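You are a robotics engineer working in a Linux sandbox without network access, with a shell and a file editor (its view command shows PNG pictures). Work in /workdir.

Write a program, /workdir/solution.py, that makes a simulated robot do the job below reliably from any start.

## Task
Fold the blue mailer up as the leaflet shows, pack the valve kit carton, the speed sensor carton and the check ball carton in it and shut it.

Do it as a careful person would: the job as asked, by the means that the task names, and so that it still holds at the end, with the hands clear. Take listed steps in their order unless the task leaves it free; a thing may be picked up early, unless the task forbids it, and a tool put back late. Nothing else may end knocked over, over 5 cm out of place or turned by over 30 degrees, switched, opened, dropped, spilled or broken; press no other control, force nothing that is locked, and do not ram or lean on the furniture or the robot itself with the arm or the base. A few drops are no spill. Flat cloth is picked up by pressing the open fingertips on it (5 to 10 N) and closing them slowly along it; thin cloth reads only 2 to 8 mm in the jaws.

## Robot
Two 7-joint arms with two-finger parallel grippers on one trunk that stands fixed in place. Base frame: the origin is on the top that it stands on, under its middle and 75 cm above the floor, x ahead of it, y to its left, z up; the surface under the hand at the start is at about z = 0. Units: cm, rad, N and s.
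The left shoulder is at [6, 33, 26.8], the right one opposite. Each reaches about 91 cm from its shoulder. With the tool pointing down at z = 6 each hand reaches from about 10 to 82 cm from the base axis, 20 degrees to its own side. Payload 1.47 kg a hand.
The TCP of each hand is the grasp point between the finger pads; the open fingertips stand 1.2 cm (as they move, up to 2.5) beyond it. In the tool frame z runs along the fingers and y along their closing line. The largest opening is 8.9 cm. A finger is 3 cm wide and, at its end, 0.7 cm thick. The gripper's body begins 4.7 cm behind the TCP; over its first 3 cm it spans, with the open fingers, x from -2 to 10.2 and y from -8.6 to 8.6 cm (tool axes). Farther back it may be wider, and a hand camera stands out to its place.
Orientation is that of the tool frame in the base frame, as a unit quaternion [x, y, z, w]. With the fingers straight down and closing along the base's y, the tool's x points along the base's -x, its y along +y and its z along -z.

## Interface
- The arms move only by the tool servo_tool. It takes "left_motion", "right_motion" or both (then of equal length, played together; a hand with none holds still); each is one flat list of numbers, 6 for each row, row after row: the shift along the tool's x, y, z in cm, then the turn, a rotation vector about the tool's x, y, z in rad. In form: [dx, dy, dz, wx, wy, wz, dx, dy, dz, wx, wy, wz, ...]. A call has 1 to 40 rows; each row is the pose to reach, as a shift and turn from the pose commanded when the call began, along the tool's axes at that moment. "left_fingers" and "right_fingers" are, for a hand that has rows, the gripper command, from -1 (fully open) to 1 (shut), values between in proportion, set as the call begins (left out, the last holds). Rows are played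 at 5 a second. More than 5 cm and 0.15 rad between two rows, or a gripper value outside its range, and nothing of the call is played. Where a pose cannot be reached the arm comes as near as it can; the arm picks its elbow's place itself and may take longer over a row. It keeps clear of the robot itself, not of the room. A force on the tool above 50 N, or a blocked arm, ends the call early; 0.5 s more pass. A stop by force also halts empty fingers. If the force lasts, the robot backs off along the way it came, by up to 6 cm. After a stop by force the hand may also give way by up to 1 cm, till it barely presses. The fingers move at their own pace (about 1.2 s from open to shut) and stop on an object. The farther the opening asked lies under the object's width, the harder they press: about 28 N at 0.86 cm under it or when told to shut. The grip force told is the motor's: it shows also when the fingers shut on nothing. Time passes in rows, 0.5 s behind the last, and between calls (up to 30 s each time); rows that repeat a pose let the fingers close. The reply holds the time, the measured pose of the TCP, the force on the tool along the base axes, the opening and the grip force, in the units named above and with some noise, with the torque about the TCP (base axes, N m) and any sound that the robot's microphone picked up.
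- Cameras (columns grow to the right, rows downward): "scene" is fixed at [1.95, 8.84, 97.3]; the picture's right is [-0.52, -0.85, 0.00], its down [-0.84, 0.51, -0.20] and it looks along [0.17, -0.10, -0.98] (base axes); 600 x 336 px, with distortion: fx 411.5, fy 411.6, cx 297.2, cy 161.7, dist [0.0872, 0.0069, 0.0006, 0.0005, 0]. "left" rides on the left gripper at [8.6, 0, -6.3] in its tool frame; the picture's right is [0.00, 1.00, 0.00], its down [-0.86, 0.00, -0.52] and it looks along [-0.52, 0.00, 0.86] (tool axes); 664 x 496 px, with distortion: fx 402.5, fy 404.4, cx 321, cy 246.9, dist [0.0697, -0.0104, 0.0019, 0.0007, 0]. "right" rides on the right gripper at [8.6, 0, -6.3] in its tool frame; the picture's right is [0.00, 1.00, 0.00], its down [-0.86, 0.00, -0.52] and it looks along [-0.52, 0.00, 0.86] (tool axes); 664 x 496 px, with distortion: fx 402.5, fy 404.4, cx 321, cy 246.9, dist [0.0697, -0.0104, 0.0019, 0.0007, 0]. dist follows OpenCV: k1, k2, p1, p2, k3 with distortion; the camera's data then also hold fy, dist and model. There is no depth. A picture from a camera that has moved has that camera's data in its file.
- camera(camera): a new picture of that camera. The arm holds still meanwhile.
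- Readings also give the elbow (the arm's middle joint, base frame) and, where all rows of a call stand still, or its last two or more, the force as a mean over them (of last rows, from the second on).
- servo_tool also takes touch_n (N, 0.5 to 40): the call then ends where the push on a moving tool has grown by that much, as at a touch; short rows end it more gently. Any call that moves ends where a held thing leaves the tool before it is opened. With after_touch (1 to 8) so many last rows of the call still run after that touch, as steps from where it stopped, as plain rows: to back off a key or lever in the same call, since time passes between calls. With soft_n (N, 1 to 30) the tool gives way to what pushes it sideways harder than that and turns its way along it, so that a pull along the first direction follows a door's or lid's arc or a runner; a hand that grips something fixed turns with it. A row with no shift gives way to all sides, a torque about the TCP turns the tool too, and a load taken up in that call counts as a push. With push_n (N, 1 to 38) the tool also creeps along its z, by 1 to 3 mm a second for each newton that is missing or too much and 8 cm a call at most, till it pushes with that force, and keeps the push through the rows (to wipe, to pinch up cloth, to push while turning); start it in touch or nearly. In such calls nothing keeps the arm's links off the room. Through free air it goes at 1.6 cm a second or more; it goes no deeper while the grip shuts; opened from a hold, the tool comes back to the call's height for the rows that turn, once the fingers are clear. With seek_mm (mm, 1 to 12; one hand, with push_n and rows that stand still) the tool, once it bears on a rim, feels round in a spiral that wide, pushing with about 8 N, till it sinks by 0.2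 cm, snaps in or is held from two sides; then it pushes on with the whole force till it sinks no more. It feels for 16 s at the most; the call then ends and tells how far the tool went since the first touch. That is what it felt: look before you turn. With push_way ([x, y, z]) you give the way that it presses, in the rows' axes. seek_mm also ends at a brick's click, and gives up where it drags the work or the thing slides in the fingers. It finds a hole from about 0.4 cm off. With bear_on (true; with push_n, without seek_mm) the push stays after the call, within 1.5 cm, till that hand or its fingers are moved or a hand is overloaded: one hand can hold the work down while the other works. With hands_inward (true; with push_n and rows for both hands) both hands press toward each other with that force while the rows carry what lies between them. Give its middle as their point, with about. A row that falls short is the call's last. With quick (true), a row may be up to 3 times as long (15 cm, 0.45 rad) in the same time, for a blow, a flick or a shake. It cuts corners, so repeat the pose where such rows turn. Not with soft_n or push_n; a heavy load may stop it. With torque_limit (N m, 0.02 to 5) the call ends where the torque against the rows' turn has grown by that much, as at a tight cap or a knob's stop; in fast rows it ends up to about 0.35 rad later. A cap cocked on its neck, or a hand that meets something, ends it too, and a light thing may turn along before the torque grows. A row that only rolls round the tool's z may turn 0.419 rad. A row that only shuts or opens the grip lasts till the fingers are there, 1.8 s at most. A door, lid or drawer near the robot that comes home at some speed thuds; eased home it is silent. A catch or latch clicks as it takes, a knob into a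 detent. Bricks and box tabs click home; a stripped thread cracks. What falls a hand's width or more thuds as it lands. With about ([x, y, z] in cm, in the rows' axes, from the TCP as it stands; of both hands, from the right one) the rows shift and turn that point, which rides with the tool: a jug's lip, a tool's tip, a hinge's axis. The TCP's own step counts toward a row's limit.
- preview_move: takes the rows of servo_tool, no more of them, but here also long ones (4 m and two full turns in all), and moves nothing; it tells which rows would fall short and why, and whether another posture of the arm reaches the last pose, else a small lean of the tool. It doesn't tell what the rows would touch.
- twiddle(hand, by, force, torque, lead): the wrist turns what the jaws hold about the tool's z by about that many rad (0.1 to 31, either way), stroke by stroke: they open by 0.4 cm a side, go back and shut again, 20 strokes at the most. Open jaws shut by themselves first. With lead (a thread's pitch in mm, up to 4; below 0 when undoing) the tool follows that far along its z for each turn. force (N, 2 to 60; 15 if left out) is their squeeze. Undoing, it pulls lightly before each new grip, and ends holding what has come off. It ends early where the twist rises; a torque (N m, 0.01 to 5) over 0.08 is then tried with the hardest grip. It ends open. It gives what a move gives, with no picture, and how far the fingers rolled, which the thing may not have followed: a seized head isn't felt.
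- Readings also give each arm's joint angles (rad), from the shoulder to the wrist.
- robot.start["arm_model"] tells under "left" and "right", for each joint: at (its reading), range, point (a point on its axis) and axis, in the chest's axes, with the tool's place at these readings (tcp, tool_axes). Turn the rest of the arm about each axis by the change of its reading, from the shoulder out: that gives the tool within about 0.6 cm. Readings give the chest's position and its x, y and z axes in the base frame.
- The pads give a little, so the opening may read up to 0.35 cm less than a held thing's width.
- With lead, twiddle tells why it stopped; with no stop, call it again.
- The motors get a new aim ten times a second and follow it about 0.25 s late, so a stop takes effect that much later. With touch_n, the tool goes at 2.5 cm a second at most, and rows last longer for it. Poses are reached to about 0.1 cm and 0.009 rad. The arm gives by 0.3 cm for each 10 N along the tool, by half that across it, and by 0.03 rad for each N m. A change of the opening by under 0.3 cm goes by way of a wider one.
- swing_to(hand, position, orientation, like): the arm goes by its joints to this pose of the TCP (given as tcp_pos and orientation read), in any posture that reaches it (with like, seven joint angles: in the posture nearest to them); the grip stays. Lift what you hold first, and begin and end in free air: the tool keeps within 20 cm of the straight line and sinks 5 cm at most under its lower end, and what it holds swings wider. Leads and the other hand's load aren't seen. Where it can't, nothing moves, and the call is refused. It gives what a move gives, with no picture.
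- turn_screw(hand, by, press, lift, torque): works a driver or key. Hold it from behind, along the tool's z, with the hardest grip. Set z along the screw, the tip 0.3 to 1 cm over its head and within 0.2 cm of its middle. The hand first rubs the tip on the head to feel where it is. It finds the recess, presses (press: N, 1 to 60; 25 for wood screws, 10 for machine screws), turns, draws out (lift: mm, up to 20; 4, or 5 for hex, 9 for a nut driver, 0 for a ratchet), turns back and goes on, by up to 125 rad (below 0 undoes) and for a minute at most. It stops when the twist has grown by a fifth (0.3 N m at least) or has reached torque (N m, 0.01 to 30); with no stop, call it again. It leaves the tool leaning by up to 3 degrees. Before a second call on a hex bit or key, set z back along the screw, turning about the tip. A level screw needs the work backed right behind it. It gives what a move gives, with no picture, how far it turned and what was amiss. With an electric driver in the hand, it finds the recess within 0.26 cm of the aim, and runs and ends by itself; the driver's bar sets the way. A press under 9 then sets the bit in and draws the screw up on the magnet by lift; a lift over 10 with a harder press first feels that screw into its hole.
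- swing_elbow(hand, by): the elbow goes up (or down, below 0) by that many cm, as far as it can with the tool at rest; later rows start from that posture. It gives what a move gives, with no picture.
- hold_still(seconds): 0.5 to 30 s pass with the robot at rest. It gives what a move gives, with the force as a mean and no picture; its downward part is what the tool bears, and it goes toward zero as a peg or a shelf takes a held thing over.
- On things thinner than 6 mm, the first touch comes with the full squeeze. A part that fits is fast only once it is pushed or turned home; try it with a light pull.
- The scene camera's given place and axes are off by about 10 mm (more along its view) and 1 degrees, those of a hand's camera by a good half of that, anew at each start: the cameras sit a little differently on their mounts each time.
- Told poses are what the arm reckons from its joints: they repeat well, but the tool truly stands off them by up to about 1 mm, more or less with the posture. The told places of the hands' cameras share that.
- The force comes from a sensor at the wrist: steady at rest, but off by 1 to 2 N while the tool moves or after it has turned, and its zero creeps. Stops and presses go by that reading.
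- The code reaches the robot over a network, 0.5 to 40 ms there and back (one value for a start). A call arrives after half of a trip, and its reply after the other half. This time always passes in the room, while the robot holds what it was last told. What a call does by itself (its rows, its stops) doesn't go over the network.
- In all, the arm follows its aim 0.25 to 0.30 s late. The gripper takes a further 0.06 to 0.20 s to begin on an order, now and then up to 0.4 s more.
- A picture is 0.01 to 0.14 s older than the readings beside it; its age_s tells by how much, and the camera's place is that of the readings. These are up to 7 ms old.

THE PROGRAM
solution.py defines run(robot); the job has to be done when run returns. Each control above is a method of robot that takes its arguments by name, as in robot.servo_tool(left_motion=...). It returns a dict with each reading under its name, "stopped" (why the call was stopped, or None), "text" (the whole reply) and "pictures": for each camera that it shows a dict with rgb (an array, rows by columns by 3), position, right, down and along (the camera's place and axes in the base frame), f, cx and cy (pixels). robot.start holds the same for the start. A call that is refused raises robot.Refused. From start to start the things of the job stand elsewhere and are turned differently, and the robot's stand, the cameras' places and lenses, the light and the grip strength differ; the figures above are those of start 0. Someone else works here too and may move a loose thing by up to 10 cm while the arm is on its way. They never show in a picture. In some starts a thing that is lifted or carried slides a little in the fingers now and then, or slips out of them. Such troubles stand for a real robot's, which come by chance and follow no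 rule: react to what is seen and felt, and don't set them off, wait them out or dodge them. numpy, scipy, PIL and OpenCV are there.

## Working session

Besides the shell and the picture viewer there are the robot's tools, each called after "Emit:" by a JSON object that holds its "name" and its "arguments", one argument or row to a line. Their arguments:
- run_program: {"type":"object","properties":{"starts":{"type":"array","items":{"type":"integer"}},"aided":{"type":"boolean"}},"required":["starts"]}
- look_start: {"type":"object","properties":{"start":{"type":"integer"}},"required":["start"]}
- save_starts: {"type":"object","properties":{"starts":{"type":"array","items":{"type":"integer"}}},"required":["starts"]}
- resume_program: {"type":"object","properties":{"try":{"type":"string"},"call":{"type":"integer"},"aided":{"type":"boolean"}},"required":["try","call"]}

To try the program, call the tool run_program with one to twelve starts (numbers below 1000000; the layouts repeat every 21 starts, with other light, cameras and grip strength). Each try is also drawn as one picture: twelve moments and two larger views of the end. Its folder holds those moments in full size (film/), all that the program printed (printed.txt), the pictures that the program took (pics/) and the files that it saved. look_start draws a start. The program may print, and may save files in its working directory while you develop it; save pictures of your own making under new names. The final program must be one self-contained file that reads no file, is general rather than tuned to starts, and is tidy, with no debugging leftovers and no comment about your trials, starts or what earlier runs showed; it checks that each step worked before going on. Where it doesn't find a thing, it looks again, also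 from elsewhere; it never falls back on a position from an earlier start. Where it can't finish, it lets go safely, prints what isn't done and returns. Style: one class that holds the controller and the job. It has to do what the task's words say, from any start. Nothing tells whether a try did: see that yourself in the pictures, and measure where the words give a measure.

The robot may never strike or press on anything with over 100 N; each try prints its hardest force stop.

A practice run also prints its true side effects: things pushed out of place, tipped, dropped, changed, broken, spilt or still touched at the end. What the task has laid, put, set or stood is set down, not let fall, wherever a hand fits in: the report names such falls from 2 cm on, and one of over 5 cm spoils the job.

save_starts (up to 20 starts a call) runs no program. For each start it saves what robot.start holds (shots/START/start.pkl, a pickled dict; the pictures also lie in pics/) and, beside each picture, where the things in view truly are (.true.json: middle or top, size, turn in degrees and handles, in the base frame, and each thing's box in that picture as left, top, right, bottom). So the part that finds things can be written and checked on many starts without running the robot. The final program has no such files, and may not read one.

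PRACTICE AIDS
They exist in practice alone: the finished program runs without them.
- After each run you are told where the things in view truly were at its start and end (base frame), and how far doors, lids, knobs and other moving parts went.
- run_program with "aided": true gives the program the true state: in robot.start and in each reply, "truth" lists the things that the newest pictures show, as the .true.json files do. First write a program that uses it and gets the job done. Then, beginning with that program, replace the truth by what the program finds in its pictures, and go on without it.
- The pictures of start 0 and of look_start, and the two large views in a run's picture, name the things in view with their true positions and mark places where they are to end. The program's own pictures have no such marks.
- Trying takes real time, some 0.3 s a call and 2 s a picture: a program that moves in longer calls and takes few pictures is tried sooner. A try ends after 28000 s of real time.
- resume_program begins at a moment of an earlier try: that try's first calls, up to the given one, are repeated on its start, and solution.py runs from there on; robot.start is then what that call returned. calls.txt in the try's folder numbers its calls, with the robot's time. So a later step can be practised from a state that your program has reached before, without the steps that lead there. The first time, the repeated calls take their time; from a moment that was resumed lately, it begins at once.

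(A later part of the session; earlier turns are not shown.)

```bash
cd /workdir && cat src/a_head.py src/b_move.py
```

```text
"""Fold the blue mailer, pack the three cartons in it and shut it.

Lengths are in cm and angles in degrees. The mailer's frame lies on the table under the
middle of its base, with u towards the lid, v to the left and z up.
"""
import itertools
import re

import cv2
import numpy as np
from scipy.optimize import least_squares
from scipy.spatial import cKDTree
from scipy.spatial.transform import Rotation

SIDE = {'left': 1, 'right': -1}
OTHER = {'left': 'right', 'right': 'left'}
SHOULDER = {'left': (6., 33.), 'right': (6., -33.)}
WIDE = 8.89                                     # largest opening of the fingers
HALF_CARD = .15
LEAFLET = 38.5                                  # the leaflet stands beyond this x and leans back
WORK_WIDTH = 29.5                               # the mailer is worked on within this y to either side
CARRY_HEIGHT = 2.5                              # a carried carton just clears the others
WING_ROOM = 6.9                                 # the lid's wings come down beyond this v
LID_GAP = 5.7                                   # opening of the fingers that hold lid and flap between them
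GRASPS = 15                                     # how often the hands go for a carton before they give up
CARTONS = {'valve kit': (7.2, 3.6, 1.7), 'speed sensor': (6.6, 3.8, 1.8), 'check ball': (4.8, 3.4, 1.6)}


def vec(*values):
    return np.array(values, float)


def turn(x, y, z):
    """Rotation matrix of a rotation vector in degrees."""
    return cv2.Rodrigues(np.radians(vec(x, y, z)))[0]


def polar(angle):
    return np.cos(np.radians(angle)), np.sin(np.radians(angle))


def bearing(x, y):
    return np.degrees(np.arctan2(y, x))


def wrap(angle):
    return (angle + 180) % 360 - 180


def tool(camera, lean=0., towards=0.):
    """Fingers down with the camera on the given bearing; the gripper's body leans towards another."""
    c, s = polar(towards)
    return turn(-s * lean, c * lean, 0) @ turn(0, 0, camera) @ np.diag([1., -1., -1.])


def fingertip(gap):
    """The point between the fingertips in the tool frame: they swing forward as they shut."""
    return vec(0, 0, np.sqrt(5.5 ** 2 - (3.5465 - (WIDE - gap) / 2) ** 2) - 3.004)


def blank_panels():
    """Panels of the flat blank, parents first: parent, point on the crease, way outwards, outline."""
    def whole(half):
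        return half + [(u, -v) for u, v in reversed(half)]

    ear = [(5.68, 9), (5.68, 14), (9.9, 14), (11.35, 11.55), (11.5, 9)]
    wing = [(11.85, 8.2), (12.15, 9.3), (12.9, 10.75), (14, 11.9), (15, 12.7),
            (16.35, 13.6), (19.55, 13.6), (21.5, 8.2)]
    panels = {
        'base': (None, (0, 0), (0, 0), whole([(-5.4, 9.3), (5.4, 9.3)])),
        'front': ('base', (-5.4, 0), (-1, 0), whole([(-5.4, 9.15), (-11.8, 9.15), (-11.8, 1.2), (-11.1, .6)])),
        'back': ('base', (5.4, 0), (1, 0), whole([(5.4, 9.15), (11.7, 9.15)])),
        'lid': ('back', (11.7, 0), (1, 0), whole([(11.7, 8.2), (22.16, 8.2)])),
        'flap': ('lid', (22.16, 0), (1, 0), whole([(22.16, 7.8), (25.8, 7.8), (26.8, 7.5), (27.5, 6.8), (27.83, 5.7)]))}
    for side, s in SIDE.items():
        for name, parent, outline in (
                ('front ear', 'front', [(-u, v) for u, v in ear]),
                ('back ear', 'back', ear),
                ('wing', 'lid', wing),
                ('outer', 'base', [(-5.6, 9.3), (-5.6, 15.64), (5.6, 15.64), (5.6, 9.3)]),
                ('strip', side + ' outer', [(-5.2, 15.64), (-5.17, 16.32), (5.17, 16.32), (5.2, 15.64)]),
                ('inner', side + ' strip', [(-5.17, 16.32), (-4.88, 22.38), (4.88, 22.38), (5.17, 16.32)])):
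            panels[f'{side} {name}'] = (parent, (0, s * outline[0][1]), (0, s), [(u, s * v) for u, v in outline])
    return panels


def blank_map(panels):
    """The flat blank at 1 mm a pixel, indexed by u and v: each pixel holds its panel's number, or -1."""
    labels = np.full((600, 600), -1, np.int32)
    for k, (_, _, _, outline) in enumerate(panels.values()):
        cv2.fillPoly(labels, [np.round(np.array(outline)[:, ::-1] * 10 + 300).astype(np.int32)], k)
    return labels


def blank_rim(panels):
    """Points along the cut edges and creases: panel, place, way outwards and whether it is a crease."""
    def on_crease(name, point):
        parent, crease, out, outline = panels[name]
        along = np.array(outline) @ (out[1], -out[0])
        return (parent is not None and abs((point - crease) @ out) < .2
                and along.min() < point @ (out[1], -out[0]) < along.max())

    rim = []
    for k, (name, (_, _, _, outline)) in enumerate(panels.items()):
        corners = np.array(outline, float)
        sense = np.sign(cv2.contourArea(corners.astype(np.float32), oriented=True))
        children = [child for child in panels if panels[child][0] == name]
        for a, b in zip(corners, np.roll(corners, -1, 0)):
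            length = np.linalg.norm(b - a)
            out = sense * vec(b[1] - a[1], a[0] - b[0], 0) / length
            count = max(1, round(length / .55))
            for point in a + np.outer(np.arange(count) + .5, b - a) / count:
                if not any(on_crease(child, point) for child in children):
                    rim.append((k, vec(*point, 0), out, on_crease(name, point)))
    return [np.array(column) for column in zip(*rim)]


PANELS = blank_panels()
PANEL_MAP = blank_map(PANELS)
RIM_PANEL, RIM_POINT, RIM_OUT, RIM_CREASE = blank_rim(PANELS)
CREASES = list(PANELS)[1:]
SIDEWAYS = {hand: tool(90 * s) for hand, s in SIDE.items()}     # fingers close along u, camera outwards
FORWARD = tool(180, 6, 180)                                     # fingers close along v, camera off the lid
PACKING = tool(180, 8, 180)                                     # the same, leaning clear of the upright lid
# The left hand's x, y, z and camera bearing for looking the table over; the right hand mirrors them.
SURVEY = ((35, 24, 32, 0), (26, 17, 28, 90), (30, 36, 28, -70), (24, 14, 16, 20), (28, 16, 18, -150))
MOUNT = {hand: [f'{hand} camera {k}' for k in range(6)] for hand in SIDE}     # a camera's shift and turn


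class MailerJob:
    """The two arms' controller, their cameras and the steps of the job. A step that fails raises RuntimeError."""

    def __init__(self, robot):
        self.robot = robot
        self.last = robot.start
        self.aim = {hand: self.pose(hand) for hand in SIDE}
        self.strained = set()                   # hands whose commanded pose is only known roughly, after a push
        self.holder = {}                        # the hand that holds the work down, and its force
        self.heard = ''                         # the sounds since this was last cleared
        # The mailer's place, the angle of each crease, and how each hand camera sits off its told place.
        self.state = dict.fromkeys(['x', 'y', 'yaw', *CREASES, *MOUNT['left'], *MOUNT['right']], 0.)
        self.locked = set()                     # the panels of finished side walls
        self.cartons = {}                       # per name: place, bearing and size as it lies
        self.packed = []
        self.failed_grasps = []
        self.flap_grip = 0.                     # the v at which the left hand pinches the flap

    # ---------------------------------------------------------------- moving

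    def pose(self, hand):
        return vec(*self.last[hand + '_tcp_pos']), Rotation.from_quat(self.last[hand + '_orientation']).as_matrix()

    def gap(self, hand):
        return self.last[hand + '_finger_gap']

    def load(self, hand):
        return np.linalg.norm(self.last[hand + '_ft_force'])

    def tip_height(self, hand):
        point, axes = self.pose(hand)
        return (point + axes @ fingertip(self.gap(hand)))[2]

    def frame(self):
        return vec(self.state['x'], self.state['y'], 0), turn(0, 0, self.state['yaw'])

    def at(self, point, axes, gap=0., finger=0):
        """The pose for a point and tool axes in the mailer's frame. The point is that between the
        fingertips, or with finger = 1 or -1 the tip of the pad on that side of the tool's y."""
        origin, frame = self.frame()
        return origin + frame @ (vec(*point) - axes @ (fingertip(gap) + (0, finger * gap / 2, 0))), frame @ axes

    def local(self, point):
        origin, frame = self.frame()
        return (point - origin) @ frame

    def moved(self, hand, shift):
        """The commanded pose, shifted along the mailer's axes."""
        return self.aim[hand][0] + self.frame()[1] @ vec(*shift), self.aim[hand][1]

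    def path(self, hand, poses, step):
        """Rows from the commanded pose through the given ones."""
        rows = [self.aim[hand]]
        for end, end_axes in poses:
            start, axes = rows[-1]
            twist = Rotation.from_matrix(axes.T @ end_axes).as_rotvec(degrees=True)
            count = max(1, int(np.ceil(max(np.linalg.norm(end - start) / step, np.linalg.norm(twist) / 7))))
            rows += [(start + (end - start) * k / count, axes @ turn(*twist * k / count)) for k in range(1, count + 1)]
        return rows[1:]

    def motion(self, hand, rows):
        start, axes = self.aim[hand]
        return [float(value) for point, row_axes in rows
                for value in (*axes.T @ (point - start), *Rotation.from_matrix(axes.T @ row_axes).as_rotvec())]

    def note_aim(self, hand, row, stop, pushed):
        """Keep track of the commanded pose, from which the rows count. A stop or a push shifts it off the
        last row by an amount that only shows once the hand is free of load."""
        point, axes = self.pose(hand)
        free = self.load(hand) < 5.5
        missed = np.linalg.norm(point - row[0]) > .25 and any(row[0] != self.aim[hand][0])
        known = not (stop or pushed or free and (hand in self.strained or missed))
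        self.aim[hand] = row[0] if known else point, axes if 'now the measured' in stop else row[1]
        if stop or pushed:
            self.strained.add(hand)
        elif free:
            self.strained.discard(hand)

    def play(self, paths, gaps=None, holding=False, **options):
        """Play rows for one hand or both. Returns whether a touch, or the loss of what is held, ended them."""
        count = max(map(len, paths.values()))
        paths = {hand: rows + rows[-1:] * (count - len(rows)) for hand, rows in paths.items()}
        fingers = {hand + '_fingers': float(1 - 2 * gap / WIDE) for hand, gap in (gaps or {}).items()}
        motions = {hand + '_motion': self.motion(hand, rows[:40]) for hand, rows in paths.items()}
        self.last = self.robot.servo_tool(**motions, **fingers, **options)
        self.holder = {hand: force for hand, force in self.holder.items() if hand not in paths}
        self.heard += ' '.join(re.findall(r'heard: .*', self.last['text']))
        stop = self.last['stopped']
        row = re.search(r'row (\d+)', stop or '')
        done = int(row.group(1)) if row else min(count, 40)
        for hand, rows in paths.items():
            self.note_aim(hand, rows[min(done, count) - 1], stop or '', 'push_n' in options)
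        if stop and 'left the tool' in stop:
            if holding:
                return True
            done -= 1
        elif stop and self.bear_again(stop):
            done -= 1
        elif stop and 'touch_n' in options:
            return True
        elif stop:
            raise RuntimeError(stop)
        if done == count:
            return False
        rest = {hand: self.path(hand, rows[done:], 4.5) for hand, rows in paths.items()}
        return self.play(rest, holding=holding, **options)

    def go(self, hand, *poses, step=2., gap=None, **options):
        return self.play({hand: self.path(hand, poses, step)}, None if gap is None else {hand: gap}, **options)

    def by(self, hand, *shift, **options):
        return self.go(hand, self.moved(hand, shift), **options)

    def grip(self, hand, gap, rows=4):
        """Set the fingers and tell the opening that they come to."""
        self.play({hand: [self.aim[hand]] * rows}, {hand: gap})
        return self.gap(hand)

    def push(self, hand, force, way, rows, **options):
        way = self.aim[hand][1].T @ self.frame()[1] @ vec(*way)
        self.play({hand: [self.aim[hand]] * rows}, push_n=force, push_way=[float(w) for w in way], **options)

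    def lift(self, hand, height, **options):
        return self.by(hand, 0, 0, height, **options)

    def arc(self, hand, start, end):
        """Poses that lead round the hand's own shoulder, so that its camera never turns past that side."""
        def unfold(pose):
            point, axes = pose
            offset = point[:2] - SHOULDER[hand]
            heading = bearing(*offset)
            x, y, z = turn(0, 0, -heading) @ -axes[:, 2]
            lean, towards = bearing(z, np.hypot(x, y)), bearing(x, y)
            camera = bearing(*(tool(0, lean, towards).T @ turn(0, 0, -heading) @ axes)[0, :2])
            return vec(np.linalg.norm(offset), heading, point[2], camera, *lean * vec(*polar(towards)))

        def fold(reach, heading, z, camera, x, y):
            point = vec(*(SHOULDER[hand] + reach * vec(*polar(heading))), z)
            return point, turn(0, 0, heading) @ tool(camera, np.hypot(x, y), bearing(x, y))

        a, b = unfold(start), unfold(end)
        count = int(1 + max(np.linalg.norm(end[0] - start[0]) / 2.8, (abs(b[1] - a[1]) + abs(b[3] - a[3])) / 6.5))
        return [fold(*(a + (b - a) * k / count)) for k in range(1, count + 1)]

    def travel(self, hand, pose, **options):
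        return self.go(hand, *self.arc(hand, self.aim[hand], pose), step=3.5, **options)

    def travel_both(self, poses, gap=None):
        paths = {hand: self.path(hand, self.arc(hand, self.aim[hand], pose), 3.5) for hand, pose in poses.items()}
        self.play(paths, None if gap is None else dict.fromkeys(poses, gap))

    def settle_posture(self, hand):
        """Bring the arm, from wherever it starts, into the elbow-up posture in which it works."""
        point, axes = self.aim[hand]
        if point[0] > 32:
            y, height = SIDE[hand] * max(16, SIDE[hand] * point[1]), max(point[2], 30)
            self.go(hand, (vec(*point[:2], height), axes), (vec(32, y, height), axes), step=3, gap=0)
        self.last = self.robot.swing_to(
            hand=hand, position=[32., 24. * SIDE[hand], 32.], like=[.3, -.75, 0., 2.5, 0., 1.4, .3],
            orientation=[float(q) for q in Rotation.from_matrix(tool(0)).as_quat()])
        self.aim[hand] = self.pose(hand)

    def unwind(self, hand):
        """Swing a free arm back if its shoulder has flipped over, which leaves the third joint near its stop."""
        if abs(self.last[hand + '_joint angles'][2]) > 2.1:
            point, axes = self.aim[hand]
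            above = vec(*point[:2], max(point[2], 30)), axes
            self.go(hand, above, step=3)
            self.travel(hand, (vec(31, 30 * SIDE[hand], 32), tool(0)))
            self.settle_posture(hand)
            self.travel(hand, above)
            self.go(hand, (point, axes), step=3)

    def trace(self, hand, points, axes, opening=0., **options):
        """Take the fingertips through points in the mailer's frame."""
        return self.go(hand, *(self.at(point, axes, opening) for point in points), **options)

    def hold_down(self, hand, point, axes, gap, force, height=0.):
        """Press the card on the table with the fingertips, till the hand is next moved."""
        self.trace(hand, [(*point, height + 6), (*point, height + 1.5)], axes, gap, gap=gap)
        if not self.lift(hand, -1.8, step=.15, touch_n=3):
            raise RuntimeError('there is nothing to hold down')
        self.bear(hand, force)

    def bear(self, hand, force):
        self.push(hand, force, (0, 0, -1), 8, bear_on=True)
        self.holder = {hand: force}

    def bear_again(self, stop):
        """If this stop was an overload of the hand that holds the work down, let it press anew, more lightly."""
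        for hand, force in self.holder.items():
            if f'({hand} hand)' in stop and force > 14:
                self.aim[hand] = self.pose(hand)
                self.bear(hand, .8 * force)
                return True
        return False

    def pinch(self, hand, low=.12, high=.6):
        """Shut the fingers and tell whether they have card of the expected thickness."""
        try:
            return low < self.grip(hand, 0, 6) < high
        except RuntimeError:
            return False

    def slide(self, hand, x, y):
        """Slide the mailer that the hand grips to a place, square to the robot."""
        point, axes = self.aim[hand]
        self.go(hand, (vec(x, y, 0) + self.local(point), self.frame()[1].T @ axes), step=1.2)
        self.state.update(x=x, y=y, yaw=0.)

    def pivot(self, hand, point, axis, angles):
        """Turn the hand about a line in the mailer's frame, through angles counted from its pose."""
        origin, frame = self.frame()
        centre, (start, axes) = origin + frame @ vec(*point), self.aim[hand]
        turns = [turn(*frame @ vec(*axis) * angle) for angle in angles]
        self.go(hand, *((centre + each @ (start - centre), each @ axes) for each in turns), step=3)
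```

```bash
cd /workdir && cat src/e_fold.py | sed -n 1,330p
```

```text
    # ---------------------------------------------------------------- the flat blank

    def survey(self):
        """Find the blank and the cartons, from as many places as it takes."""
        for hand in sorted(SIDE, key=lambda hand: -SIDE[hand] * self.aim[hand][0][1]):
            self.settle_posture(hand)
        views, found = [], False
        for x, y, z, camera in SURVEY * 2:
            self.travel_both({hand: (vec(x, y * s, z), tool(camera * s)) for hand, s in SIDE.items()}, gap=0)
            views += [self.picture(hand) for hand in SIDE]
            if len(views) > 2:
                found = found or self.calibrate(views[-4:])
                if found and self.note_cartons(views) == set(CARTONS):
                    return
        raise RuntimeError('the mailer or a carton is not to be found')

    def clear_table(self):
        for _ in range(7):
            if not self.in_the_way():
                return
            self.park(self.in_the_way()[0])
        raise RuntimeError('a carton stays in the way')

    def carry_blank(self, x, y):
        """Slide the blank, held by its flap's two edges between the hands, to where its end can be worked on."""
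        def both(v, z):
            return {hand: self.at((24.2, s * v, z), SIDEWAYS[hand]) for hand, s in SIDE.items()}

        def move(v, z, step):
            self.play({hand: self.path(hand, [pose], step) for hand, pose in both(v, z).items()})

        self.travel_both({hand: (point - (4, 0, 0), axes) for hand, (point, axes) in both(13, 17).items()}, gap=0)
        if not self.locate([self.picture(hand) for hand in SIDE], {}):
            raise RuntimeError('the blank is not to be found')
        move(10.6, 6, 3)
        move(10.6, .6, 2)
        for hand in SIDE:
            self.by(hand, 0, 0, -1.2, step=.08, touch_n=2)
            self.lift(hand, .13)
        self.play({hand: self.path(hand, [self.moved(hand, (0, -1.55 * s, 0))], .3) for hand, s in SIDE.items()})
        grips = {hand: self.local(self.aim[hand][0]) for hand in SIDE}
        paths = {hand: [] for hand in SIDE}
        start = vec(self.state['x'], self.state['y'], self.state['yaw'])
        drawn_back = vec(min(x, start[0]), *start[1:])
        for a, b in ((start, drawn_back), (drawn_back, vec(x, y, 0))):
            for place in np.linspace(a, b, int(np.linalg.norm((b - a) * (1, 1, .5)) + 2))[1:]:
                frame = turn(0, 0, place[2])
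                for hand in SIDE:
                    paths[hand].append((vec(*place[:2], 0) + frame @ grips[hand], frame @ SIDEWAYS[hand]))
        try:
            self.play(paths)
        except RuntimeError as trouble:
            print(f'The blank was not slid all the way: {trouble}')
        left, right = self.aim['left'][0], self.aim['right'][0]
        yaw = bearing(*(left - right)[:2]) - 90
        centre = (left + right)[:2] / 2 - 24.2 * vec(*polar(yaw))
        self.state.update(x=centre[0], y=centre[1], yaw=yaw)
        move(10.4, .4, 1)
        move(12, 14, 3)

    def lay_out_blank(self):
        """Bring the blank to its working place and calibrate the cameras on it there."""
        for _ in range(3):
            self.clear_table()
            self.carry_blank(8, 5)
            views = []
            for x, z, camera in ((24, 17, -150), (28, 20, 0), (24, 19, 90)):
                self.travel_both({hand: (vec(x, 5 + 13 * s, z), tool(camera * s)) for hand, s in SIDE.items()})
                views += [self.picture(hand) for hand in SIDE]
            if not self.calibrate(views) and not self.locate(views[-2:], {}):
                self.survey()
            self.note_cartons(views)
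            off = vec(self.state['x'] - 8, self.state['y'] - 5, self.state['yaw'])
            if all(abs(off) < (1.2, 2.5, 5)):
                self.clear_table()
                return
        raise RuntimeError('the blank could not be brought to its working place')

    def raise_flap(self):
        """Lift the flap by its edge with the left hand's outer pad: a flat flap first part of the way, after
        which it stays up enough to get under it. Returns whether the edge stayed on the pad."""
        axes, length, flat = tool(90, 2.5, 0), 5.6, self.state['flap'] < 6
        self.go('left', *(self.at((28.4, 4.2, z), axes, WIDE, 1) for z in (8, .9)), gap=WIDE)
        self.lift('left', -1.5, step=.15, touch_n=2)
        if flat:
            self.push('left', 9, (-1, 0, 0), 6)
        else:
            self.by('left', -.8, 0, 0)
        (start, turned), frame = self.aim['left'], self.frame()[1]

        def pad(u, z):
            return start + frame @ vec(u, 0, z), turned

        def edge(angle, rest, press):
            (c, s), (c0, s0) = polar(angle), polar(rest)
            return pad((length - press) * c - length * c0, max(0, (length - press) * min(s, .84) - length * s0))

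        if flat:
            angles = (1.5, 3, *range(5, 24, 2), 26, 29, 32, 36)
            self.go('left', *(edge(angle, 0, np.interp(angle, (0, 4, 36), (0, .22, .5))) for angle in angles))
            if self.load('left') < 4:
                return False
            self.go('left', pad(-.2, 3.3), pad(1, 3.3), pad(1, 1.5), pad(1, .4), step=3)
        self.go('left', pad(.4, .05), *(edge(angle, 7, .4) for angle in (7, 9, 12, 16, 20, 25, *range(30, 90, 6), 88)))
        return True

    def take_flap(self):
        """Raise the flap while the right hand holds the lid down, and pinch it upright."""
        for _ in range(6):
            for hand, point in (('right', (15.5, -9, 14)), ('left', (21, 12, 14))):
                self.travel(hand, self.at(point, SIDEWAYS[hand]))
                self.unwind(hand)
            self.look('left', creases={'flap': (0, 60)})
            self.hold_down('right', (15.5, -2.6), tool(-90, 23, -90), 8, 26, .4)
            held = self.raise_flap()
            if held:
                self.trace('left', [(17.86, 4.2, 3), (17.86, 4.2, 2.5)], SIDEWAYS['left'], WIDE)
                closing = [(22.2 - gap / 2, 4.2, 1.3) for gap in (8, 6.5, 5, 3.5, 2, .5, 0)]
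                self.trace('left', closing, SIDEWAYS['left'], gap=0)
                held = self.pinch('left', high=.9)
            self.go('right', self.moved('right', (0, 0, 1.5)), self.moved('right', (0, -3, 6)))
            if held:
                self.state['flap'] = 89.
                return
            self.grip('left', WIDE)
            self.lift('left', 9)
            self.state['flap'] = 10.
        raise RuntimeError('the flap could not be lifted')

    def swing_lid(self, angles, base_angles=None):
        """Swing the flap in the left hand about the back wall's crease; with base_angles the base rises too."""
        v = self.local(self.aim['left'][0])[1] if not self.state['back'] else self.flap_grip
        self.flap_grip, poses = v, []
        for angle, base in zip(angles, base_angles or itertools.repeat(0)):
            axes = tool(90, np.interp(angle + base, (70, 115), (0, 15)), 180)
            u, z = 10.8 * vec(*polar(base)) + 16.85 * vec(*polar(angle + base))
            poses.append(self.at(vec(u - 5.4, v, z + HALF_CARD) - 1.15 * axes[:, 2], axes))
        self.go('left', *poses)
        self.state.update(back=angle - 1, lid=2., flap=88 - angle)

    def break_creases(self):
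        """With the flap in hand, bend the back wall's crease, and the front wall's by lifting the base off it."""
        right = SIDEWAYS['right']
        self.slide('left', 16, 4)
        self.look('right', (8, -12, 15), right)
        self.hold_down('right', (3, -20.3), tool(-90, 12, 0), 0, 15)
        self.swing_lid([*range(5, 96, 5), *range(90, 44, -7)])
        self.lift('right', 6)
        self.slide('left', 25, 0)
        self.look('right', (-3, -16, 15), right)
        self.hold_down('right', (-8.4, -6), right, 0, 15)
        for bases in ([*range(5, 61, 5), *range(55, 29, -5)], range(25, -1, -5)):
            self.swing_lid([48 - base / 3 for base in bases], bases)
            if bases[-1]:
                self.lift('right', 8)
        self.state['front'] = 26.
        self.look('right', (-3, -16, 15), right, {'front': (0, 40)})
        if self.state['front'] < 14:
            raise RuntimeError('the front wall stays flat')
        self.slide('left', 24.6, 1)
        self.look('right')
        self.hold_down('right', (0, -20.3), right, 8, 26)
        self.swing_lid([*range(55, 134, 6), *range(126, 59, -6)])
        self.grip('left', 4, 3)
        self.lift('left', 7)
        self.state.update(back=56., flap=5., lid=1.)

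    # ---------------------------------------------------------------- the tray

    def fold_front_wall(self):
        """Plough the front wall up and far over, so that it springs back to upright."""
        def wall(angle):
            (c, s), radius = polar(angle), np.interp(angle, (60, 100), (6.4, 5.8))
            height = min(radius * s - HALF_CARD * c, 6.4 * s - np.interp(angle, (50, 80, 110), (1.7, 1.2, 0)))
            return -6.9 - radius * c - HALF_CARD * s, -5, HALF_CARD + max(height, .5)

        axes = tool(0)
        self.trace('left', [(4, 10, 26), (-2, 15, 19)], SIDEWAYS['left'], step=3, gap=0)
        self.look('left', creases={'front': (10, 50), 'back': (40, 70)})
        for _ in range(3):
            self.go('left', self.at((-10, 3, 21), tool(45)), self.at((-12, -5, 16), axes), step=3)
            self.trace('left', [(-13.9, -5, 8), (-13.9, -5, wall(20)[2])], axes, step=3)
            self.trace('left', map(wall, range(20, 138, 6)), axes)
            self.trace('left', map(wall, np.arange(138, 175, 1.2)), axes, touch_n=33)
            self.by('left', -.6, 0, 1.6)
            self.trace('left', [*map(wall, range(130, 79, -10)), (-9, -5, 12)], axes)
            self.state.update({'front': 89., 'left front ear': -27., 'right front ear': -27.})
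            self.go('left', self.at((-7, 4, 19), tool(45)), step=3)
            self.look('left', (-2, 15, 19), SIDEWAYS['left'],
                      {'front': (20, 100), 'left front ear': (-50, 0), 'right front ear': (-50, 0)})
            if self.state['front'] > 74:
                return
        raise RuntimeError('the front wall does not stay up')

    def fold_back_wall(self):
        """Push lid and back wall far over, so that the wall springs back to upright."""
        def wall(angle, radius, lean):
            c, s = polar(angle)
            point = 6.1 + radius * c + HALF_CARD * s, -5, HALF_CARD + radius * s - HALF_CARD * c
            return self.at(point, tool(90, lean, 0))

        for tries_left in (2, 1, 0):
            self.trace('left', [(3, 10, 25), (20.3, -5, 25), (20.3, -5, 16.5)], tool(90, 5, 0), step=3)
            self.go('left', wall(54, 20.5, 10), wall(68, 19, 15), wall(85, 18, 15), wall(100, 17, 15),
                    wall(115, 16, 10), wall(130, 15, 5), wall(130, 10, 5), wall(130, 5.8, 5), wall(137, 5.8, 0))
            self.go('left', *(wall(angle, 5.8, 0) for angle in np.arange(138, 175, 1.2)), touch_n=33)
            self.by('left', .6, 0, 1.6)
            self.go('left', wall(132, 5.8, 5), wall(130, 15, 10), wall(115, 16, 15), wall(100, 17, 15),
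                    wall(80, 18, 15), self.at((10, 1, 26), tool(90, 10, 0)), self.at((2, 14, 26), SIDEWAYS['left']))
            self.state.update({'back': 83., 'front': 85., 'left back ear': -13., 'right back ear': -13.})
            self.look('left', (-1, 17, 19), SIDEWAYS['left'],
                      {'back': (50, 100), 'left back ear': (-40, 0), 'right back ear': (-40, 0)})
            if self.state['back'] > 72 and (self.state['lid'] < 8 or not tries_left):
                self.lift('right', 11)
                return
        raise RuntimeError('the back wall does not stay up')

    def take_front_wall(self, hand):
        """Pinch the front wall near the hand's own end, to hold and move the mailer by."""
        s, opening = SIDE[hand], 3.5 if self.packed else 4.5
        for _ in range(3):
            self.look(hand, (-3, 13 * s, 15), SIDEWAYS[hand])
            self.trace(hand, [(-5.7, 6.3 * s, 11), (-5.7, 6.3 * s, 7.5)], SIDEWAYS[hand], gap=opening, step=3)
            if self.trace(hand, [(-5.45, 6.3 * s, 2.5)], SIDEWAYS[hand], step=.5, touch_n=6):
                self.lift(hand, .4)
            if self.tip_height(hand) < 4.5 and self.pinch(hand):
                self.state['front'] = 90.
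                return
            self.let_go(hand)
        raise RuntimeError('the front wall could not be gripped')

    def let_go(self, hand, outwards=0.):
        self.grip(hand, 3, 3)
        self.by(hand, -outwards, 0, 9)

    def fold_ear(self, hand, end, far):
        """Sweep an ear inwards with the shut fingers, to the angle far. end is 1 at the back, -1 at the front."""
        s = SIDE[hand]
        axes, height = (tool(90 * s, 34, 108 * s), 2.6) if end > 0 else (SIDEWAYS[hand], 3.2)

        def corner(u, v, z, axes=axes):
            return self.at(vec(u * end, v * s, z) + 1.5 * axes[:, 0], axes)

        def ear(angle):
            (c, n), radius = polar(angle), np.interp(angle, (0, 60, 110), (3.2, 3.6, 4.2))
            u = 5.4 - radius * n + HALF_CARD * c + .7 * np.clip(2 * c, -1, 1)
            return corner(u, 9 + radius * c + HALF_CARD * n, height)

        if end > 0:
            way_in = [corner(8, 19, 10, SIDEWAYS[hand]), corner(10.5, 16, 5, tool(90 * s, 17, 85 * s)),
                      corner(10.5, 14, 3, tool(90 * s, 34, 95 * s))]
            way_out = [corner(1.5, 15, 5, tool(90 * s, 30, 85 * s)), corner(0, 18, 7, tool(90 * s, 15, 70 * s))]
        else:
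            way_in, way_out = [corner(10.5, 11.6, 9)], [corner(1.5, 17, 9)]
        self.go(hand, *way_in, corner(10.5, 11.6, height), gap=0, step=3)
        self.go(hand, *map(ear, (*range(0, far, 10), far)), step=1)
        self.go(hand, ear(110), ear(90), corner(1.5, 13, 3.5), *way_out)

    def fold_ears(self, hand):
        """Fold the two ears on the hand's side while the other hand holds the front wall."""
        s, holder = SIDE[hand], OTHER[hand]
        if hand == 'right':
            self.let_go(hand)
        self.trace(hand, [(-2, 20 * s, 15)], SIDEWAYS[hand], step=3, gap=0)
        self.take_front_wall(holder)
        self.slide(holder, 25, -5 * s)
        self.look(hand, (-1, 17 * s, 14), SIDEWAYS[hand])
        for end, name, far in ((1, hand + ' back ear', 156), (-1, hand + ' front ear', 152)):
            for more in (0, 4, 8):
                self.fold_ear(hand, end, far + more)
                self.state[name] = 76.
                self.look(hand, (-1, 15 * s, 14), SIDEWAYS[hand], {name: (20, 100)})
                if self.state[name] > 68:
                    break
            else:
                raise RuntimeError(f'the {name} does not stay folded')

    def raise_side(self, hand):
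        """Roll the mailer, which the other hand grips, over the hand's side wall, so that this stands off the table."""
        s, holder = SIDE[hand], OTHER[hand]
        self.trace(hand, [(0, 19 * s, 18)], self.frame()[1].T @ self.aim[hand][1], step=3)
        self.travel(hand, (vec(26, 47 * s, 34), SIDEWAYS[hand]))
        self.slide(holder, 29, -5 * s)
        self.pivot(holder, (0, 9.3 * s, 0), (-s, 0, 0), [*range(4, 65, 4), *range(60, -1, -4)])
        self.state[hand + ' outer'] = 23.

    def side_pose(self, hand, out, z, gap):
        """The pose with the pad of the finger nearer to the middle at this distance out from it."""
        return self.at((0, SIDE[hand] * (out + gap / 2), z), FORWARD, gap)

    def look_at_side(self, hand, creases):
        self.travel(hand, self.at((-1, 19 * SIDE[hand], 17), FORWARD))
        self.look(hand, creases={hand + ' outer': (0, 45), **creases})
        if self.state[hand + ' outer'] < 9:
            raise RuntimeError(f'the {hand} side wall stays flat')

    def plough_side(self, hand):
        """Raise the whole side panel to upright with the back of the inner finger."""
        def panel(angle):
            c, s = polar(angle)
            height = 13 * s - np.interp(angle, (30, 70), (1.5, 1.2))
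            return self.side_pose(hand, 10 + 13 * c + HALF_CARD * s, max(.6, height), 5.8)

        rest = self.state[hand + ' outer']
        out, z = 13 * vec(*polar(rest)) + (10, -1.3)
        z = max(z, .6)
        self.go(hand, self.side_pose(hand, out + 1.5, z + 6, 5.8), self.side_pose(hand, out + 1.5, z, 5.8), gap=5.8)
        angles = *np.arange(rest + 3, 90, 5), 90
        self.go(hand, self.side_pose(hand, out + .2, z, 5.8), *map(panel, angles), step=1)
        self.state.update({hand + ' outer': 88., hand + ' strip': 6., hand + ' inner': 6.})

    def tuck_side(self, hand):
        """Fold the inner wall over the ears and down, squeeze it home and press its tabs into their slots."""
        def at(out, z, gap=5.8):
            return self.side_pose(hand, out, z, gap)

        def over(angle):
            (c, s), (c2, s2) = polar(angle), polar(angle / 2)
            return at(10 - .68 * s2 - 4.6 * s + HALF_CARD * c, 6.5 + .68 * c2 + 4.6 * c + HALF_CARD * s)

        self.go(hand, *map(over, range(10, 91, 10)))
        self.go(hand, at(4.6, 6), at(4.4, 5.3), at(4.3, 4.5), step=.5)
        self.go(hand, at(5.05, 4.5, 4.3), gap=4.3)
        self.heard = ''
        for presses in (((0, 10), (0, 20)), ((2.2, 22), (-2.2, 22)), ((0, 28),)):
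            self.grip(hand, 4.3, 2)
            self.go(hand, at(5.2, 2.6, 4.3), at(6, 1.5, 4.3), at(6.85, 1.2, 4.3), step=.5)
            self.go(hand, at(8.5, 1.2, 1), gap=0)
            self.pinch(hand)
            self.grip(hand, 3)
```

```bash
cd /workdir && cat src/e_fold.py | sed -n 331,570p; cat dev/xh.py; cat dev/wrap.py; cat dev/full.py
```

```text
            self.go(hand, at(7.5, 8, 3))
            self.grip(hand, 0, 3)
            for u, force in presses:
                self.trace(hand, [(u, 8.9 * SIDE[hand], 7.4)], FORWARD)
                self.lift(hand, -1.8, step=.2, touch_n=force)
                self.lift(hand, 1.5)
                if self.heard.count('click') > 1:
                    angles = {'outer': 90., 'strip': 82., 'inner': 98., 'front ear': 90., 'back ear': 90.}
                    self.state.update({f'{hand} {name}': angle for name, angle in angles.items()})
                    self.locked.update(f'{hand} {name}' for name in angles)
                    return
            self.go(hand, at(5.6, 8.5, 4.3), gap=4.3)
            self.grip(hand, 4.3, 2)
            self.go(hand, at(5.6, 5, 4.3), step=.5)
        raise RuntimeError(f'the tabs of the {hand} side wall did not click home')

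    def fold_first_side(self):
        """The right side. Its inner wall only fits between front and back wall if both stand just short of upright."""
        self.raise_side('right')
        self.grip('left', 2.5, 3)       # a new grip lets the mailer settle flat
        self.lift('left', .1)
        self.pinch('left')
        self.look_at_side('right', {'back': (60, 92)})
        front = np.clip(self.state['back'] + 1.5, 70, 77)
        self.pivot('left', (-5.4, 0, HALF_CARD), (0, -1, 0), np.linspace(0, 90 - front, 6)[1:])
        self.let_go('left', 1.5)
        self.state['front'] = front
        self.trace('left', [(-1, 16, 17)], SIDEWAYS['left'], step=3)
        self.travel('left', self.at((0, 16, 17), FORWARD))
        self.look('left', (-2, 9, 14), FORWARD)
        self.trace('left', [(.4, 9, 9), (.4, 9, 1.9)], FORWARD, gap=5)
        if not self.pinch('left', high=.8):
            raise RuntimeError('the left ears could not be gripped')
        self.look('right')
        self.plough_side('right')
        # Pressed down, the two ears in the left hand pull their walls upright.
        height = self.tip_height('left') - 5 * np.radians(87.5 - front)
        for _ in range(2):      # the arm gives under the load
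            self.lift('left', height - self.tip_height('left'), step=.15)
        self.state.update(front=87., back=85.)
        self.tuck_side('right')

    def take_side_wall(self, hand, height):
        """Pinch a finished side wall, to hold and move the mailer by."""
        for _ in range(3):
            self.go(hand, self.side_pose(hand, 7, 9, 4), gap=4)
            if not self.go(hand, self.side_pose(hand, 7, height, 4), step=.5, touch_n=8) and self.pinch(hand, .7, 1.25):
                return
            self.let_go(hand)
            self.look(hand, (-2, 9 * SIDE[hand], 14), FORWARD)
        raise RuntimeError(f'the {hand} side wall could not be gripped')

    def fold_second_side(self):
        """The left side, with the right hand holding the finished wall."""
        self.take_side_wall('right', 3)
        self.let_go('left')
        self.state.update({'left front ear': 78., 'left back ear': 74.})
        self.raise_side('left')
        self.look_at_side('left', {})
        self.plough_side('left')
        self.tuck_side('left')
        self.go('left', self.at((0, 12, 13), FORWARD), self.at((1, 24, 18), tool(180)), step=3)
        self.slide('right', 25, 0)
        self.let_go('right')
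        self.look('right', (-2, -2, 14), PACKING)
        self.go('right', self.at((-2, -14, 14), PACKING), self.at((1.5, -22, 17), tool(180)), step=3)

    # ---------------------------------------------------------------- the lid

    def on_lid(self, u):
        """Where the lid's middle line is now, as u and z, at this u of the flat blank."""
        return self.local(self.place(self.state, [list(PANELS).index('lid')], vec(u, 0, 0)[None])[0])[::2]

    def fold_wing(self, hand, waiting, rows):
        """Fold a wing over from the side while the other hand holds the tray. That hand then goes through the points
        in waiting, and the wing is squeezed flat on the lid for so many rows. The hand keeps hold."""
        s, holder = SIDE[hand], OTHER[hand]
        axes = tool(90 * s, 60, 90 * s)

        def at(u, v, gap=6.):
            return self.at((self.on_lid(17.3)[0] + u + gap / 2, s * (v + .75), 11), axes, gap)

        def wing(angle):
            c, n = polar(angle)
            return at(HALF_CARD * c - 3.2 * n + .35 + .35 * np.clip(4 * c, -1, 1), 8.2 + 3.2 * c + HALF_CARD * n)

        for _ in range(4):
            creases = {hand + ' wing': (0, 70)} if self.state[hand + ' wing'] else {'lid': (-6, 18)}
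            self.take_front_wall(holder)
            self.trace(hand, [(-2, 17 * s, 20)], SIDEWAYS[hand], gap=0, step=3)
            self.look(hand, (-2, 13 * s, 20), SIDEWAYS[hand], creases)
            self.trace(hand, [(-1, 20 * s, 20), (6, 22 * s, 16)], SIDEWAYS[hand], gap=6, step=3)
            self.go(hand, at(2.2, 16), at(2.2, 11.4))
            self.state.update(back=91., lid=np.clip(self.state['lid'] + 2, 2, 8))     # the sweep takes up their play
            self.go(hand, *map(wing, range(0, 91, 10)))
            self.go(hand, *map(wing, (100, 110, 120)), at(-2.8, 5), step=.5)
            self.play({hand: [at(-2.4, 4.9, 2.6)] * 3}, {hand: 2.6})
            self.let_go(holder)
            self.trace(holder, waiting, SIDEWAYS[holder], 4.6, gap=4.6, step=3)
            self.play({hand: [at(-.45, 4.8, .6)] * rows}, {hand: 0})
            if .5 < self.gap(hand) < 1.1:
                self.state['lid'] -= 2
                return
            self.leave_wing(hand)
            self.trace(holder, waiting[::-1], SIDEWAYS[holder], 4.6, step=3)
            self.state[hand + ' wing'] = 20.
        raise RuntimeError(f'the {hand} wing could not be folded')

    def leave_wing(self, hand):
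        s = SIDE[hand]
        self.grip(hand, 6)
        self.go(hand, self.moved(hand, (-.5, 3 * s, 0)), self.moved(hand, (-1.5, 11 * s, 0)),
                self.at((0, 21 * s, 17), SIDEWAYS[hand]))
        self.state[hand + ' wing'] = 96.

    def fold_wings_and_flap(self):
        """Fold both wings; then, while the right hand still holds its wing and the lid, the flap.
        The longer a wing is squeezed, the less it springs back: it is to end just past square."""
        def flap(angle):
            c, s = polar(angle)
            u = self.on_lid(20)[0] + 2.65 - 3.8 * s + HALF_CARD * c + .35 * np.clip(4 * c, -1, 1)
            return u, 0, 16.9 + 3.8 * c + HALF_CARD * s

        self.travel_both({hand: self.at((0, 20 * s, 18), SIDEWAYS[hand]) for hand, s in SIDE.items()})
        self.fold_wing('left', [(-3, -17, 14)], 9)
        self.leave_wing('left')
        self.fold_wing('right', [(-4, 8, 25), (10.5, 0, 25), (10.5, 0, 20.8)], 3)
        self.trace('left', map(flap, np.linspace(0, 105, 6)), SIDEWAYS['left'], 4.6, step=3)
        self.leave_wing('right')
        self.state.update(flap=100., lid=8.)
        self.look('right', (0, -22, 19), SIDEWAYS['right'], {'lid': (0, 20)})

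    def lid_angle(self):
        """How far the lid has come down from upright."""
        return self.state['lid'] + self.state['back'] - 90

    def on_lid_and_flap(self, angle, lean, gap=LID_GAP, flap=None):
        """The left hand's pose with one fingertip on the lid and the other bending the flap to a given angle."""
        behind = 5.1
        if flap:
            c, s = polar(angle - lean)
            behind = gap * s + (gap * c - .3) * np.tan(np.radians(flap - 90)) - HALF_CARD
        (c, s), radius = polar(angle), 10.46 - behind
        crease = np.interp(angle, (0, 20), (5.7, 5.35))
        point = crease - radius * s + HALF_CARD * c, 0, 6.45 + radius * c + HALF_CARD * s
        return self.at(point, tool(90, lean, 180), gap, 1)

    def tuck_flap(self, in_hand):
        """Bring the lid down with the flap held bent, till the flap's edge is inside the front wall.
        Returns whether lid and flap kept their place in the fingers."""
        lid = self.on_lid_and_flap
        if in_hand:
            self.go('left', *(lid(angle, 0, 4.6, 106) for angle in range(5, 36, 5)), step=1)
            self.go('left', *(lid(angle, 0, flap=110) for angle in (35, 35, 40)), gap=LID_GAP)
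        else:
            angle = min(self.lid_angle(), 44)
            poses = [lid(angle, 0, flap=flap) for flap in np.linspace(max(self.state['flap'], 55), 110, 8)]
            self.go('left', (poses[0][0] + (0, 0, 6), poses[0][1]), gap=LID_GAP, step=3)
            self.go('left', *poses, step=1)
        self.go('left', lid(44, 0, flap=115), step=.5)
        caught = self.go('left', *(lid(angle, angle - 45, flap=115) for angle in range(45, 64, 3)), step=.5, touch_n=7)
        return not caught and self.gap('left') < LID_GAP + .35

    def press_lid(self):
        """Push the lid down the rest of the way. Returns whether it came to lie on the walls."""
        poses = [self.on_lid_and_flap(angle, lean) for angle, lean in ((67, 13), (72, 7), (80, 0), (86, -8))]
        if self.tip_height('left') > 12:
            self.go('left', (poses[0][0] + (0, 0, 5), poses[0][1]), gap=LID_GAP, step=3)
        self.go('left', *poses, step=.5)
        for force in (8, 25):
            if self.lift('left', -1.5, step=.2, touch_n=force) and self.tip_height('left') < 7.1:
                return True
        return False

    def shut_lid(self):
        for attempt in range(5):
            self.go('right', self.at((0, -14, 14), tool(-90, 16, -90), 6), step=3)
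            self.hold_down('right', (0, -10.35), tool(-90, 16, -90), 6, 15, 5.9)
            if self.lid_angle() > 65 or self.tuck_flap(in_hand=not attempt):
                home = self.press_lid()
                self.state.update(lid=90., flap=89., back=90.)
            else:
                home = False
                self.grip('left', WIDE)
                self.state.update(lid=28., flap=63., back=90.)
            self.go('left', self.moved('left', (0, 0, 3)), self.moved('left', (0, 2, 13)))
            self.go('right', self.moved('right', (0, 0, 2)), self.at((0, -22, 17), SIDEWAYS['right']))
            self.look('left', (-3, 11, 21), SIDEWAYS['left'], {'lid': (10, 92), 'flap': (30, 110)})
            if home and self.lid_angle() > 80:
                return
        raise RuntimeError('the lid does not go right down or does not stay there')

    # ---------------------------------------------------------------- the job

    def steps(self):
        return [
            ('find the things', self.survey),
            ('lay the blank out', self.lay_out_blank),
            ('lift the flap', self.take_flap),
            ('break the creases', self.break_creases),
            ('fold the front wall', self.fold_front_wall),
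            ('fold the back wall', self.fold_back_wall),
            ('fold the left ears', lambda: self.fold_ears('left')),
            ('fold the right ears', lambda: self.fold_ears('right')),
            ('fold the right side wall', self.fold_first_side),
            ('fold the left side wall', self.fold_second_side),
            ('pack the valve kit carton', lambda: self.pack('valve kit', 5.1)),
            ('pack the speed sensor carton', lambda: self.pack('speed sensor', -4.9)),
            ('pack the check ball carton', lambda: self.pack('check ball', .15)),
            ('fold the wings and the flap', self.fold_wings_and_flap),
            ('shut the lid', self.shut_lid)]

    def withdraw(self):
        """Let go of everything and take the hands clear."""
        for hand in SIDE:
            try:
                self.aim[hand] = self.pose(hand)
                self.grip(hand, max(3., min(self.gap(hand) + 1, WIDE)))
                self.lift(hand, max(0, 28 - self.aim[hand][0][2]))
            except (RuntimeError, self.robot.Refused) as trouble:
                print(f'The {hand} hand could not be taken clear: {trouble}')

    def run(self):
        steps = self.steps()
        for k, (name, step) in enumerate(steps):
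            try:
                step()
            except Exception as trouble:
                print(f'Stopped: {trouble}. Not done: {", ".join(name for name, _ in steps[k:])}.')
                break
        self.withdraw()


def run(robot):
    MailerJob(robot).run()
def resume(robot, f):
    j = Dev(robot); d = pickle.load(open('/workdir/runs/' + f, 'rb')); d.pop('n'); d.pop('aim')
    for k, v in d.items(): setattr(j, k, v)
    return j
def truth(j, cam='right'):
    j.robot.camera(camera=cam)
    T = j.robot.T; m = T['blue mailer']; R = turn(0, 0, m['yaw'] + 90)[:2, :2]
    log('  T', m['centre'], m['yaw'], *[(n[:5], np.round((vec(*T[n]['centre'][:2]) - m['centre'][:2]) @ R, 1), T[n]['yaw']) for n in CARTONS if n in T])


# ---- dev wrapper
import json as _json, sys as _sys, time as _time, traceback as _tb
np.set_printoptions(precision=2, suppress=True, linewidth=220)
_log = open('log.txt', 'w')
def log(*a): print(*a, file=_log, flush=True)
def _short(n):
    n = n.replace('blue mailer ', '').replace('tuck ', '').replace('lid wing', 'wing').replace('wall top', 'strip').replace(' wall', '').replace(' carton', '')
    return n
class Spy:
    def __init__(s, robot): s.r = robot; s.start = robot.start; s.Refused = robot.Refused; s.n = 0; s.T = {}; s.job = None; s.fresh = []
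    def __getattr__(s, name):
        f = getattr(s.r, name)
        def call(**kw):
            s.n += 1
            r = f(**kw)
            t = r.get('truth')
            if name == 'camera':
                s.fresh = []
                if t:
                    t = t['things'] if isinstance(t, dict) else t
                    for x in t: s.T[_short(x['name'])] = x; s.fresh.append(_short(x['name']))
                _json.dump({'truth': t, 'state': {k: float(v) for k, v in s.job.state.items()}}, open('t%03d.json' % s.n, 'w'))
            elif name in ('servo_tool', 'swing_to'):
                fr = _sys._getframe(1); names = []
                while fr:
                    if fr.f_code.co_name not in ('play', 'go', 'by', 'run', '<module>') and 'self' in fr.f_locals and isinstance(fr.f_locals['self'], MailerJob): names.append('%s:%d' % (fr.f_code.co_name, fr.f_lineno))
                    fr = fr.f_back
                o, M = s.job.frame()
                for h in SIDE:
                    if h + '_motion' not in kw and kw.get('hand') != h: continue
                    p = vec(*r[h + '_tcp_pos']); R = Rotation.from_quat(r[h + '_orientation']).as_matrix(); g = r[h + '_finger_gap']
                    err = ''
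                    if h + '_motion' in kw:
                        a, A = s.job.aim[h]; m = kw[h + '_motion'][-6:]; e = np.linalg.norm(a + A @ m[:3] - p)
                        er = np.degrees(np.linalg.norm(Rotation.from_matrix(R.T @ A @ Rotation.from_rotvec(m[3:]).as_matrix()).as_rotvec()))
                        if (e > .35 or er > 2) and not r['stopped'] and 'push_n' not in kw: err = 'ERR %.1f/%.0f J%s' % (e, er, vec(*r[h + '_joint angles']))
                    extra = [l[:160] for l in r['text'].split('\n') if not l.startswith(('stop', 't:', 'left_', 'right_', 'chest', 'left joints', 'right joints', 'truth'))]
                    log(' ', s.n, '<'.join(names[:2]), h[0], np.round(M.T @ (p + R @ fingertip(g) - o), 2), 'F', np.round(M.T @ vec(*r[h + '_ft_force']), 0), 'g', g, err,
                        ('J%s' % np.round(vec(*r[h + '_joint angles']), 1)) if names and names[0].startswith(('travel', 'settle', 'look')) else '',
                        (r['stopped'] or '').replace('the force on the tool changed by as much as', 'TOUCH')[:110], *extra)
            return r
        return call
_PIV = {'flap': (22.16, 0), 'lid': (11.7, 0), 'back': (5.4, 0), 'front': (-5.4, 0)}
for _h, _s in SIDE.items():
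    _PIV.update({_h + ' outer': (0, 9.3 * _s), _h + ' inner': (0, 16.32 * _s), _h + ' strip': (0, 15.64 * _s), _h + ' wing': (16.78, 8.2 * _s), _h + ' back ear': (8.62, 9 * _s), _h + ' front ear': (-8.62, 9 * _s)})
def _ab(n): return n.replace('left ', 'L').replace('right ', 'R').replace('front ear', 'fe').replace('back ear', 'be')
class Dev(MailerJob):
    scene = False
    def __init__(s, robot):
        spy = Spy(robot); spy.job = s; MailerJob.__init__(s, spy); s.fresh = set()
    def picture(s, hand):
        v = MailerJob.picture(s, hand); s.fresh |= set(s.robot.fresh); return v
    peek = ('fold_wings_and_flap', 'tuck_flap', 'press_lid', 'fold_first_side')
    def play(s, *a, **k):
        r = MailerJob.play(s, *a, **k); fr = _sys._getframe(1)
        while fr.f_code.co_name in ('play', 'go', 'by', 'trace', 'grip', 'pinch', 'lift', 'push'): fr = fr.f_back
        if fr.f_code.co_name in s.peek and s.robot.T:
            s.robot.camera(camera='scene'); T = s.robot.T
            b = T.get('blue mailer') if 'blue mailer' in s.robot.fresh else None
            log('      ~', b and (b['centre'], b['yaw']), ', '.join('%s %.0f' % (_ab(n), T[n]['now']) for n in s.robot.fresh if n in ('lid', 'flap', 'back', 'front', 'left wing', 'right wing')))
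        return r
    def report(s, tag, views, ok):
        T = s.robot.T; st = s.state; e = []; a = []; seen = s.support(views, st)
        if s.scene and T: s.robot.r.camera  # noqa
        for n in list(PANELS)[1:]:
            t = T.get(n) if n in s.fresh else None
            if t and n in ('front', 'back') or t and n.endswith('outer') or t and not st['back']:
                e.append(s.local(s.place(st, [list(PANELS).index(n)], vec(*_PIV[n], 0)[None])[0]) - s.local(vec(*t['pivot'])))
            if st[n] or (t and abs(t['now']) > 3): a.append('%s %.0f%s%s' % (_ab(n), st[n], '/%.0f' % t['now'] if t else '', '' if seen.get(n, 0) > 3 else '?'))
        log('*', s.robot.n, tag, 'OK' if ok else 'FAILED', s.agreement(views, st).sum(1).astype(int), vec(st['x'], st['y'], st['yaw']), 'err', np.mean(e, 0)[:2] if e else '', ', '.join(a)); s.fresh = set()
    def locate(s, views, creases):
        ok = MailerJob.locate(s, views, creases); s.report('locate', views, ok); return ok
    def calibrate(s, views):
        ok = MailerJob.calibrate(s, views); s.report('calibrate %s' % vec(*(s.state[n] for h in SIDE for n in MOUNT[h])), views, ok); return ok
    def note_cartons(s, views):
        r = MailerJob.note_cartons(s, views); T = s.robot.T
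        log('*', s.robot.n, 'cartons', *['%s %s %.0f m%.2f%s %s' % (n[:5], c['place'], c['yaw'], c['misfit'], ' SIDE' * int(c['size'][2] > 2), 'e%.1f z%.1f' % (np.linalg.norm(c['place'] - T[n]['centre'][:2]), T[n]['centre'][2]) if n in T else '') for n, c in s.cartons.items() if n in r]); return r
    def steps(s):
        def wrapped(k, name, f):
            def g():
                log('=====', k, name, 'call', s.robot.n, 't', s.last['t'], _time.strftime('%T'))
                pickle.dump({k: getattr(s, k) for k in ('state', 'cartons', 'packed', 'aim', 'locked')} | {'n': s.robot.n + s.n0}, open('step%02d.pkl' % k, 'wb'))
                try: f()
                except BaseException as e: log('!!!!!', repr(e), _tb.format_exc() if not type(e) is RuntimeError else ''); raise
            return name, g
        return [wrapped(k, *x) for k, x in enumerate(MailerJob.steps(s))][s.first:s.stop]
    first, stop, n0 = 0, None, 0
import pickle
def run(robot):
    j = Dev(robot); j.run(); log('end', j.last['t'], _time.strftime('%T'))
```

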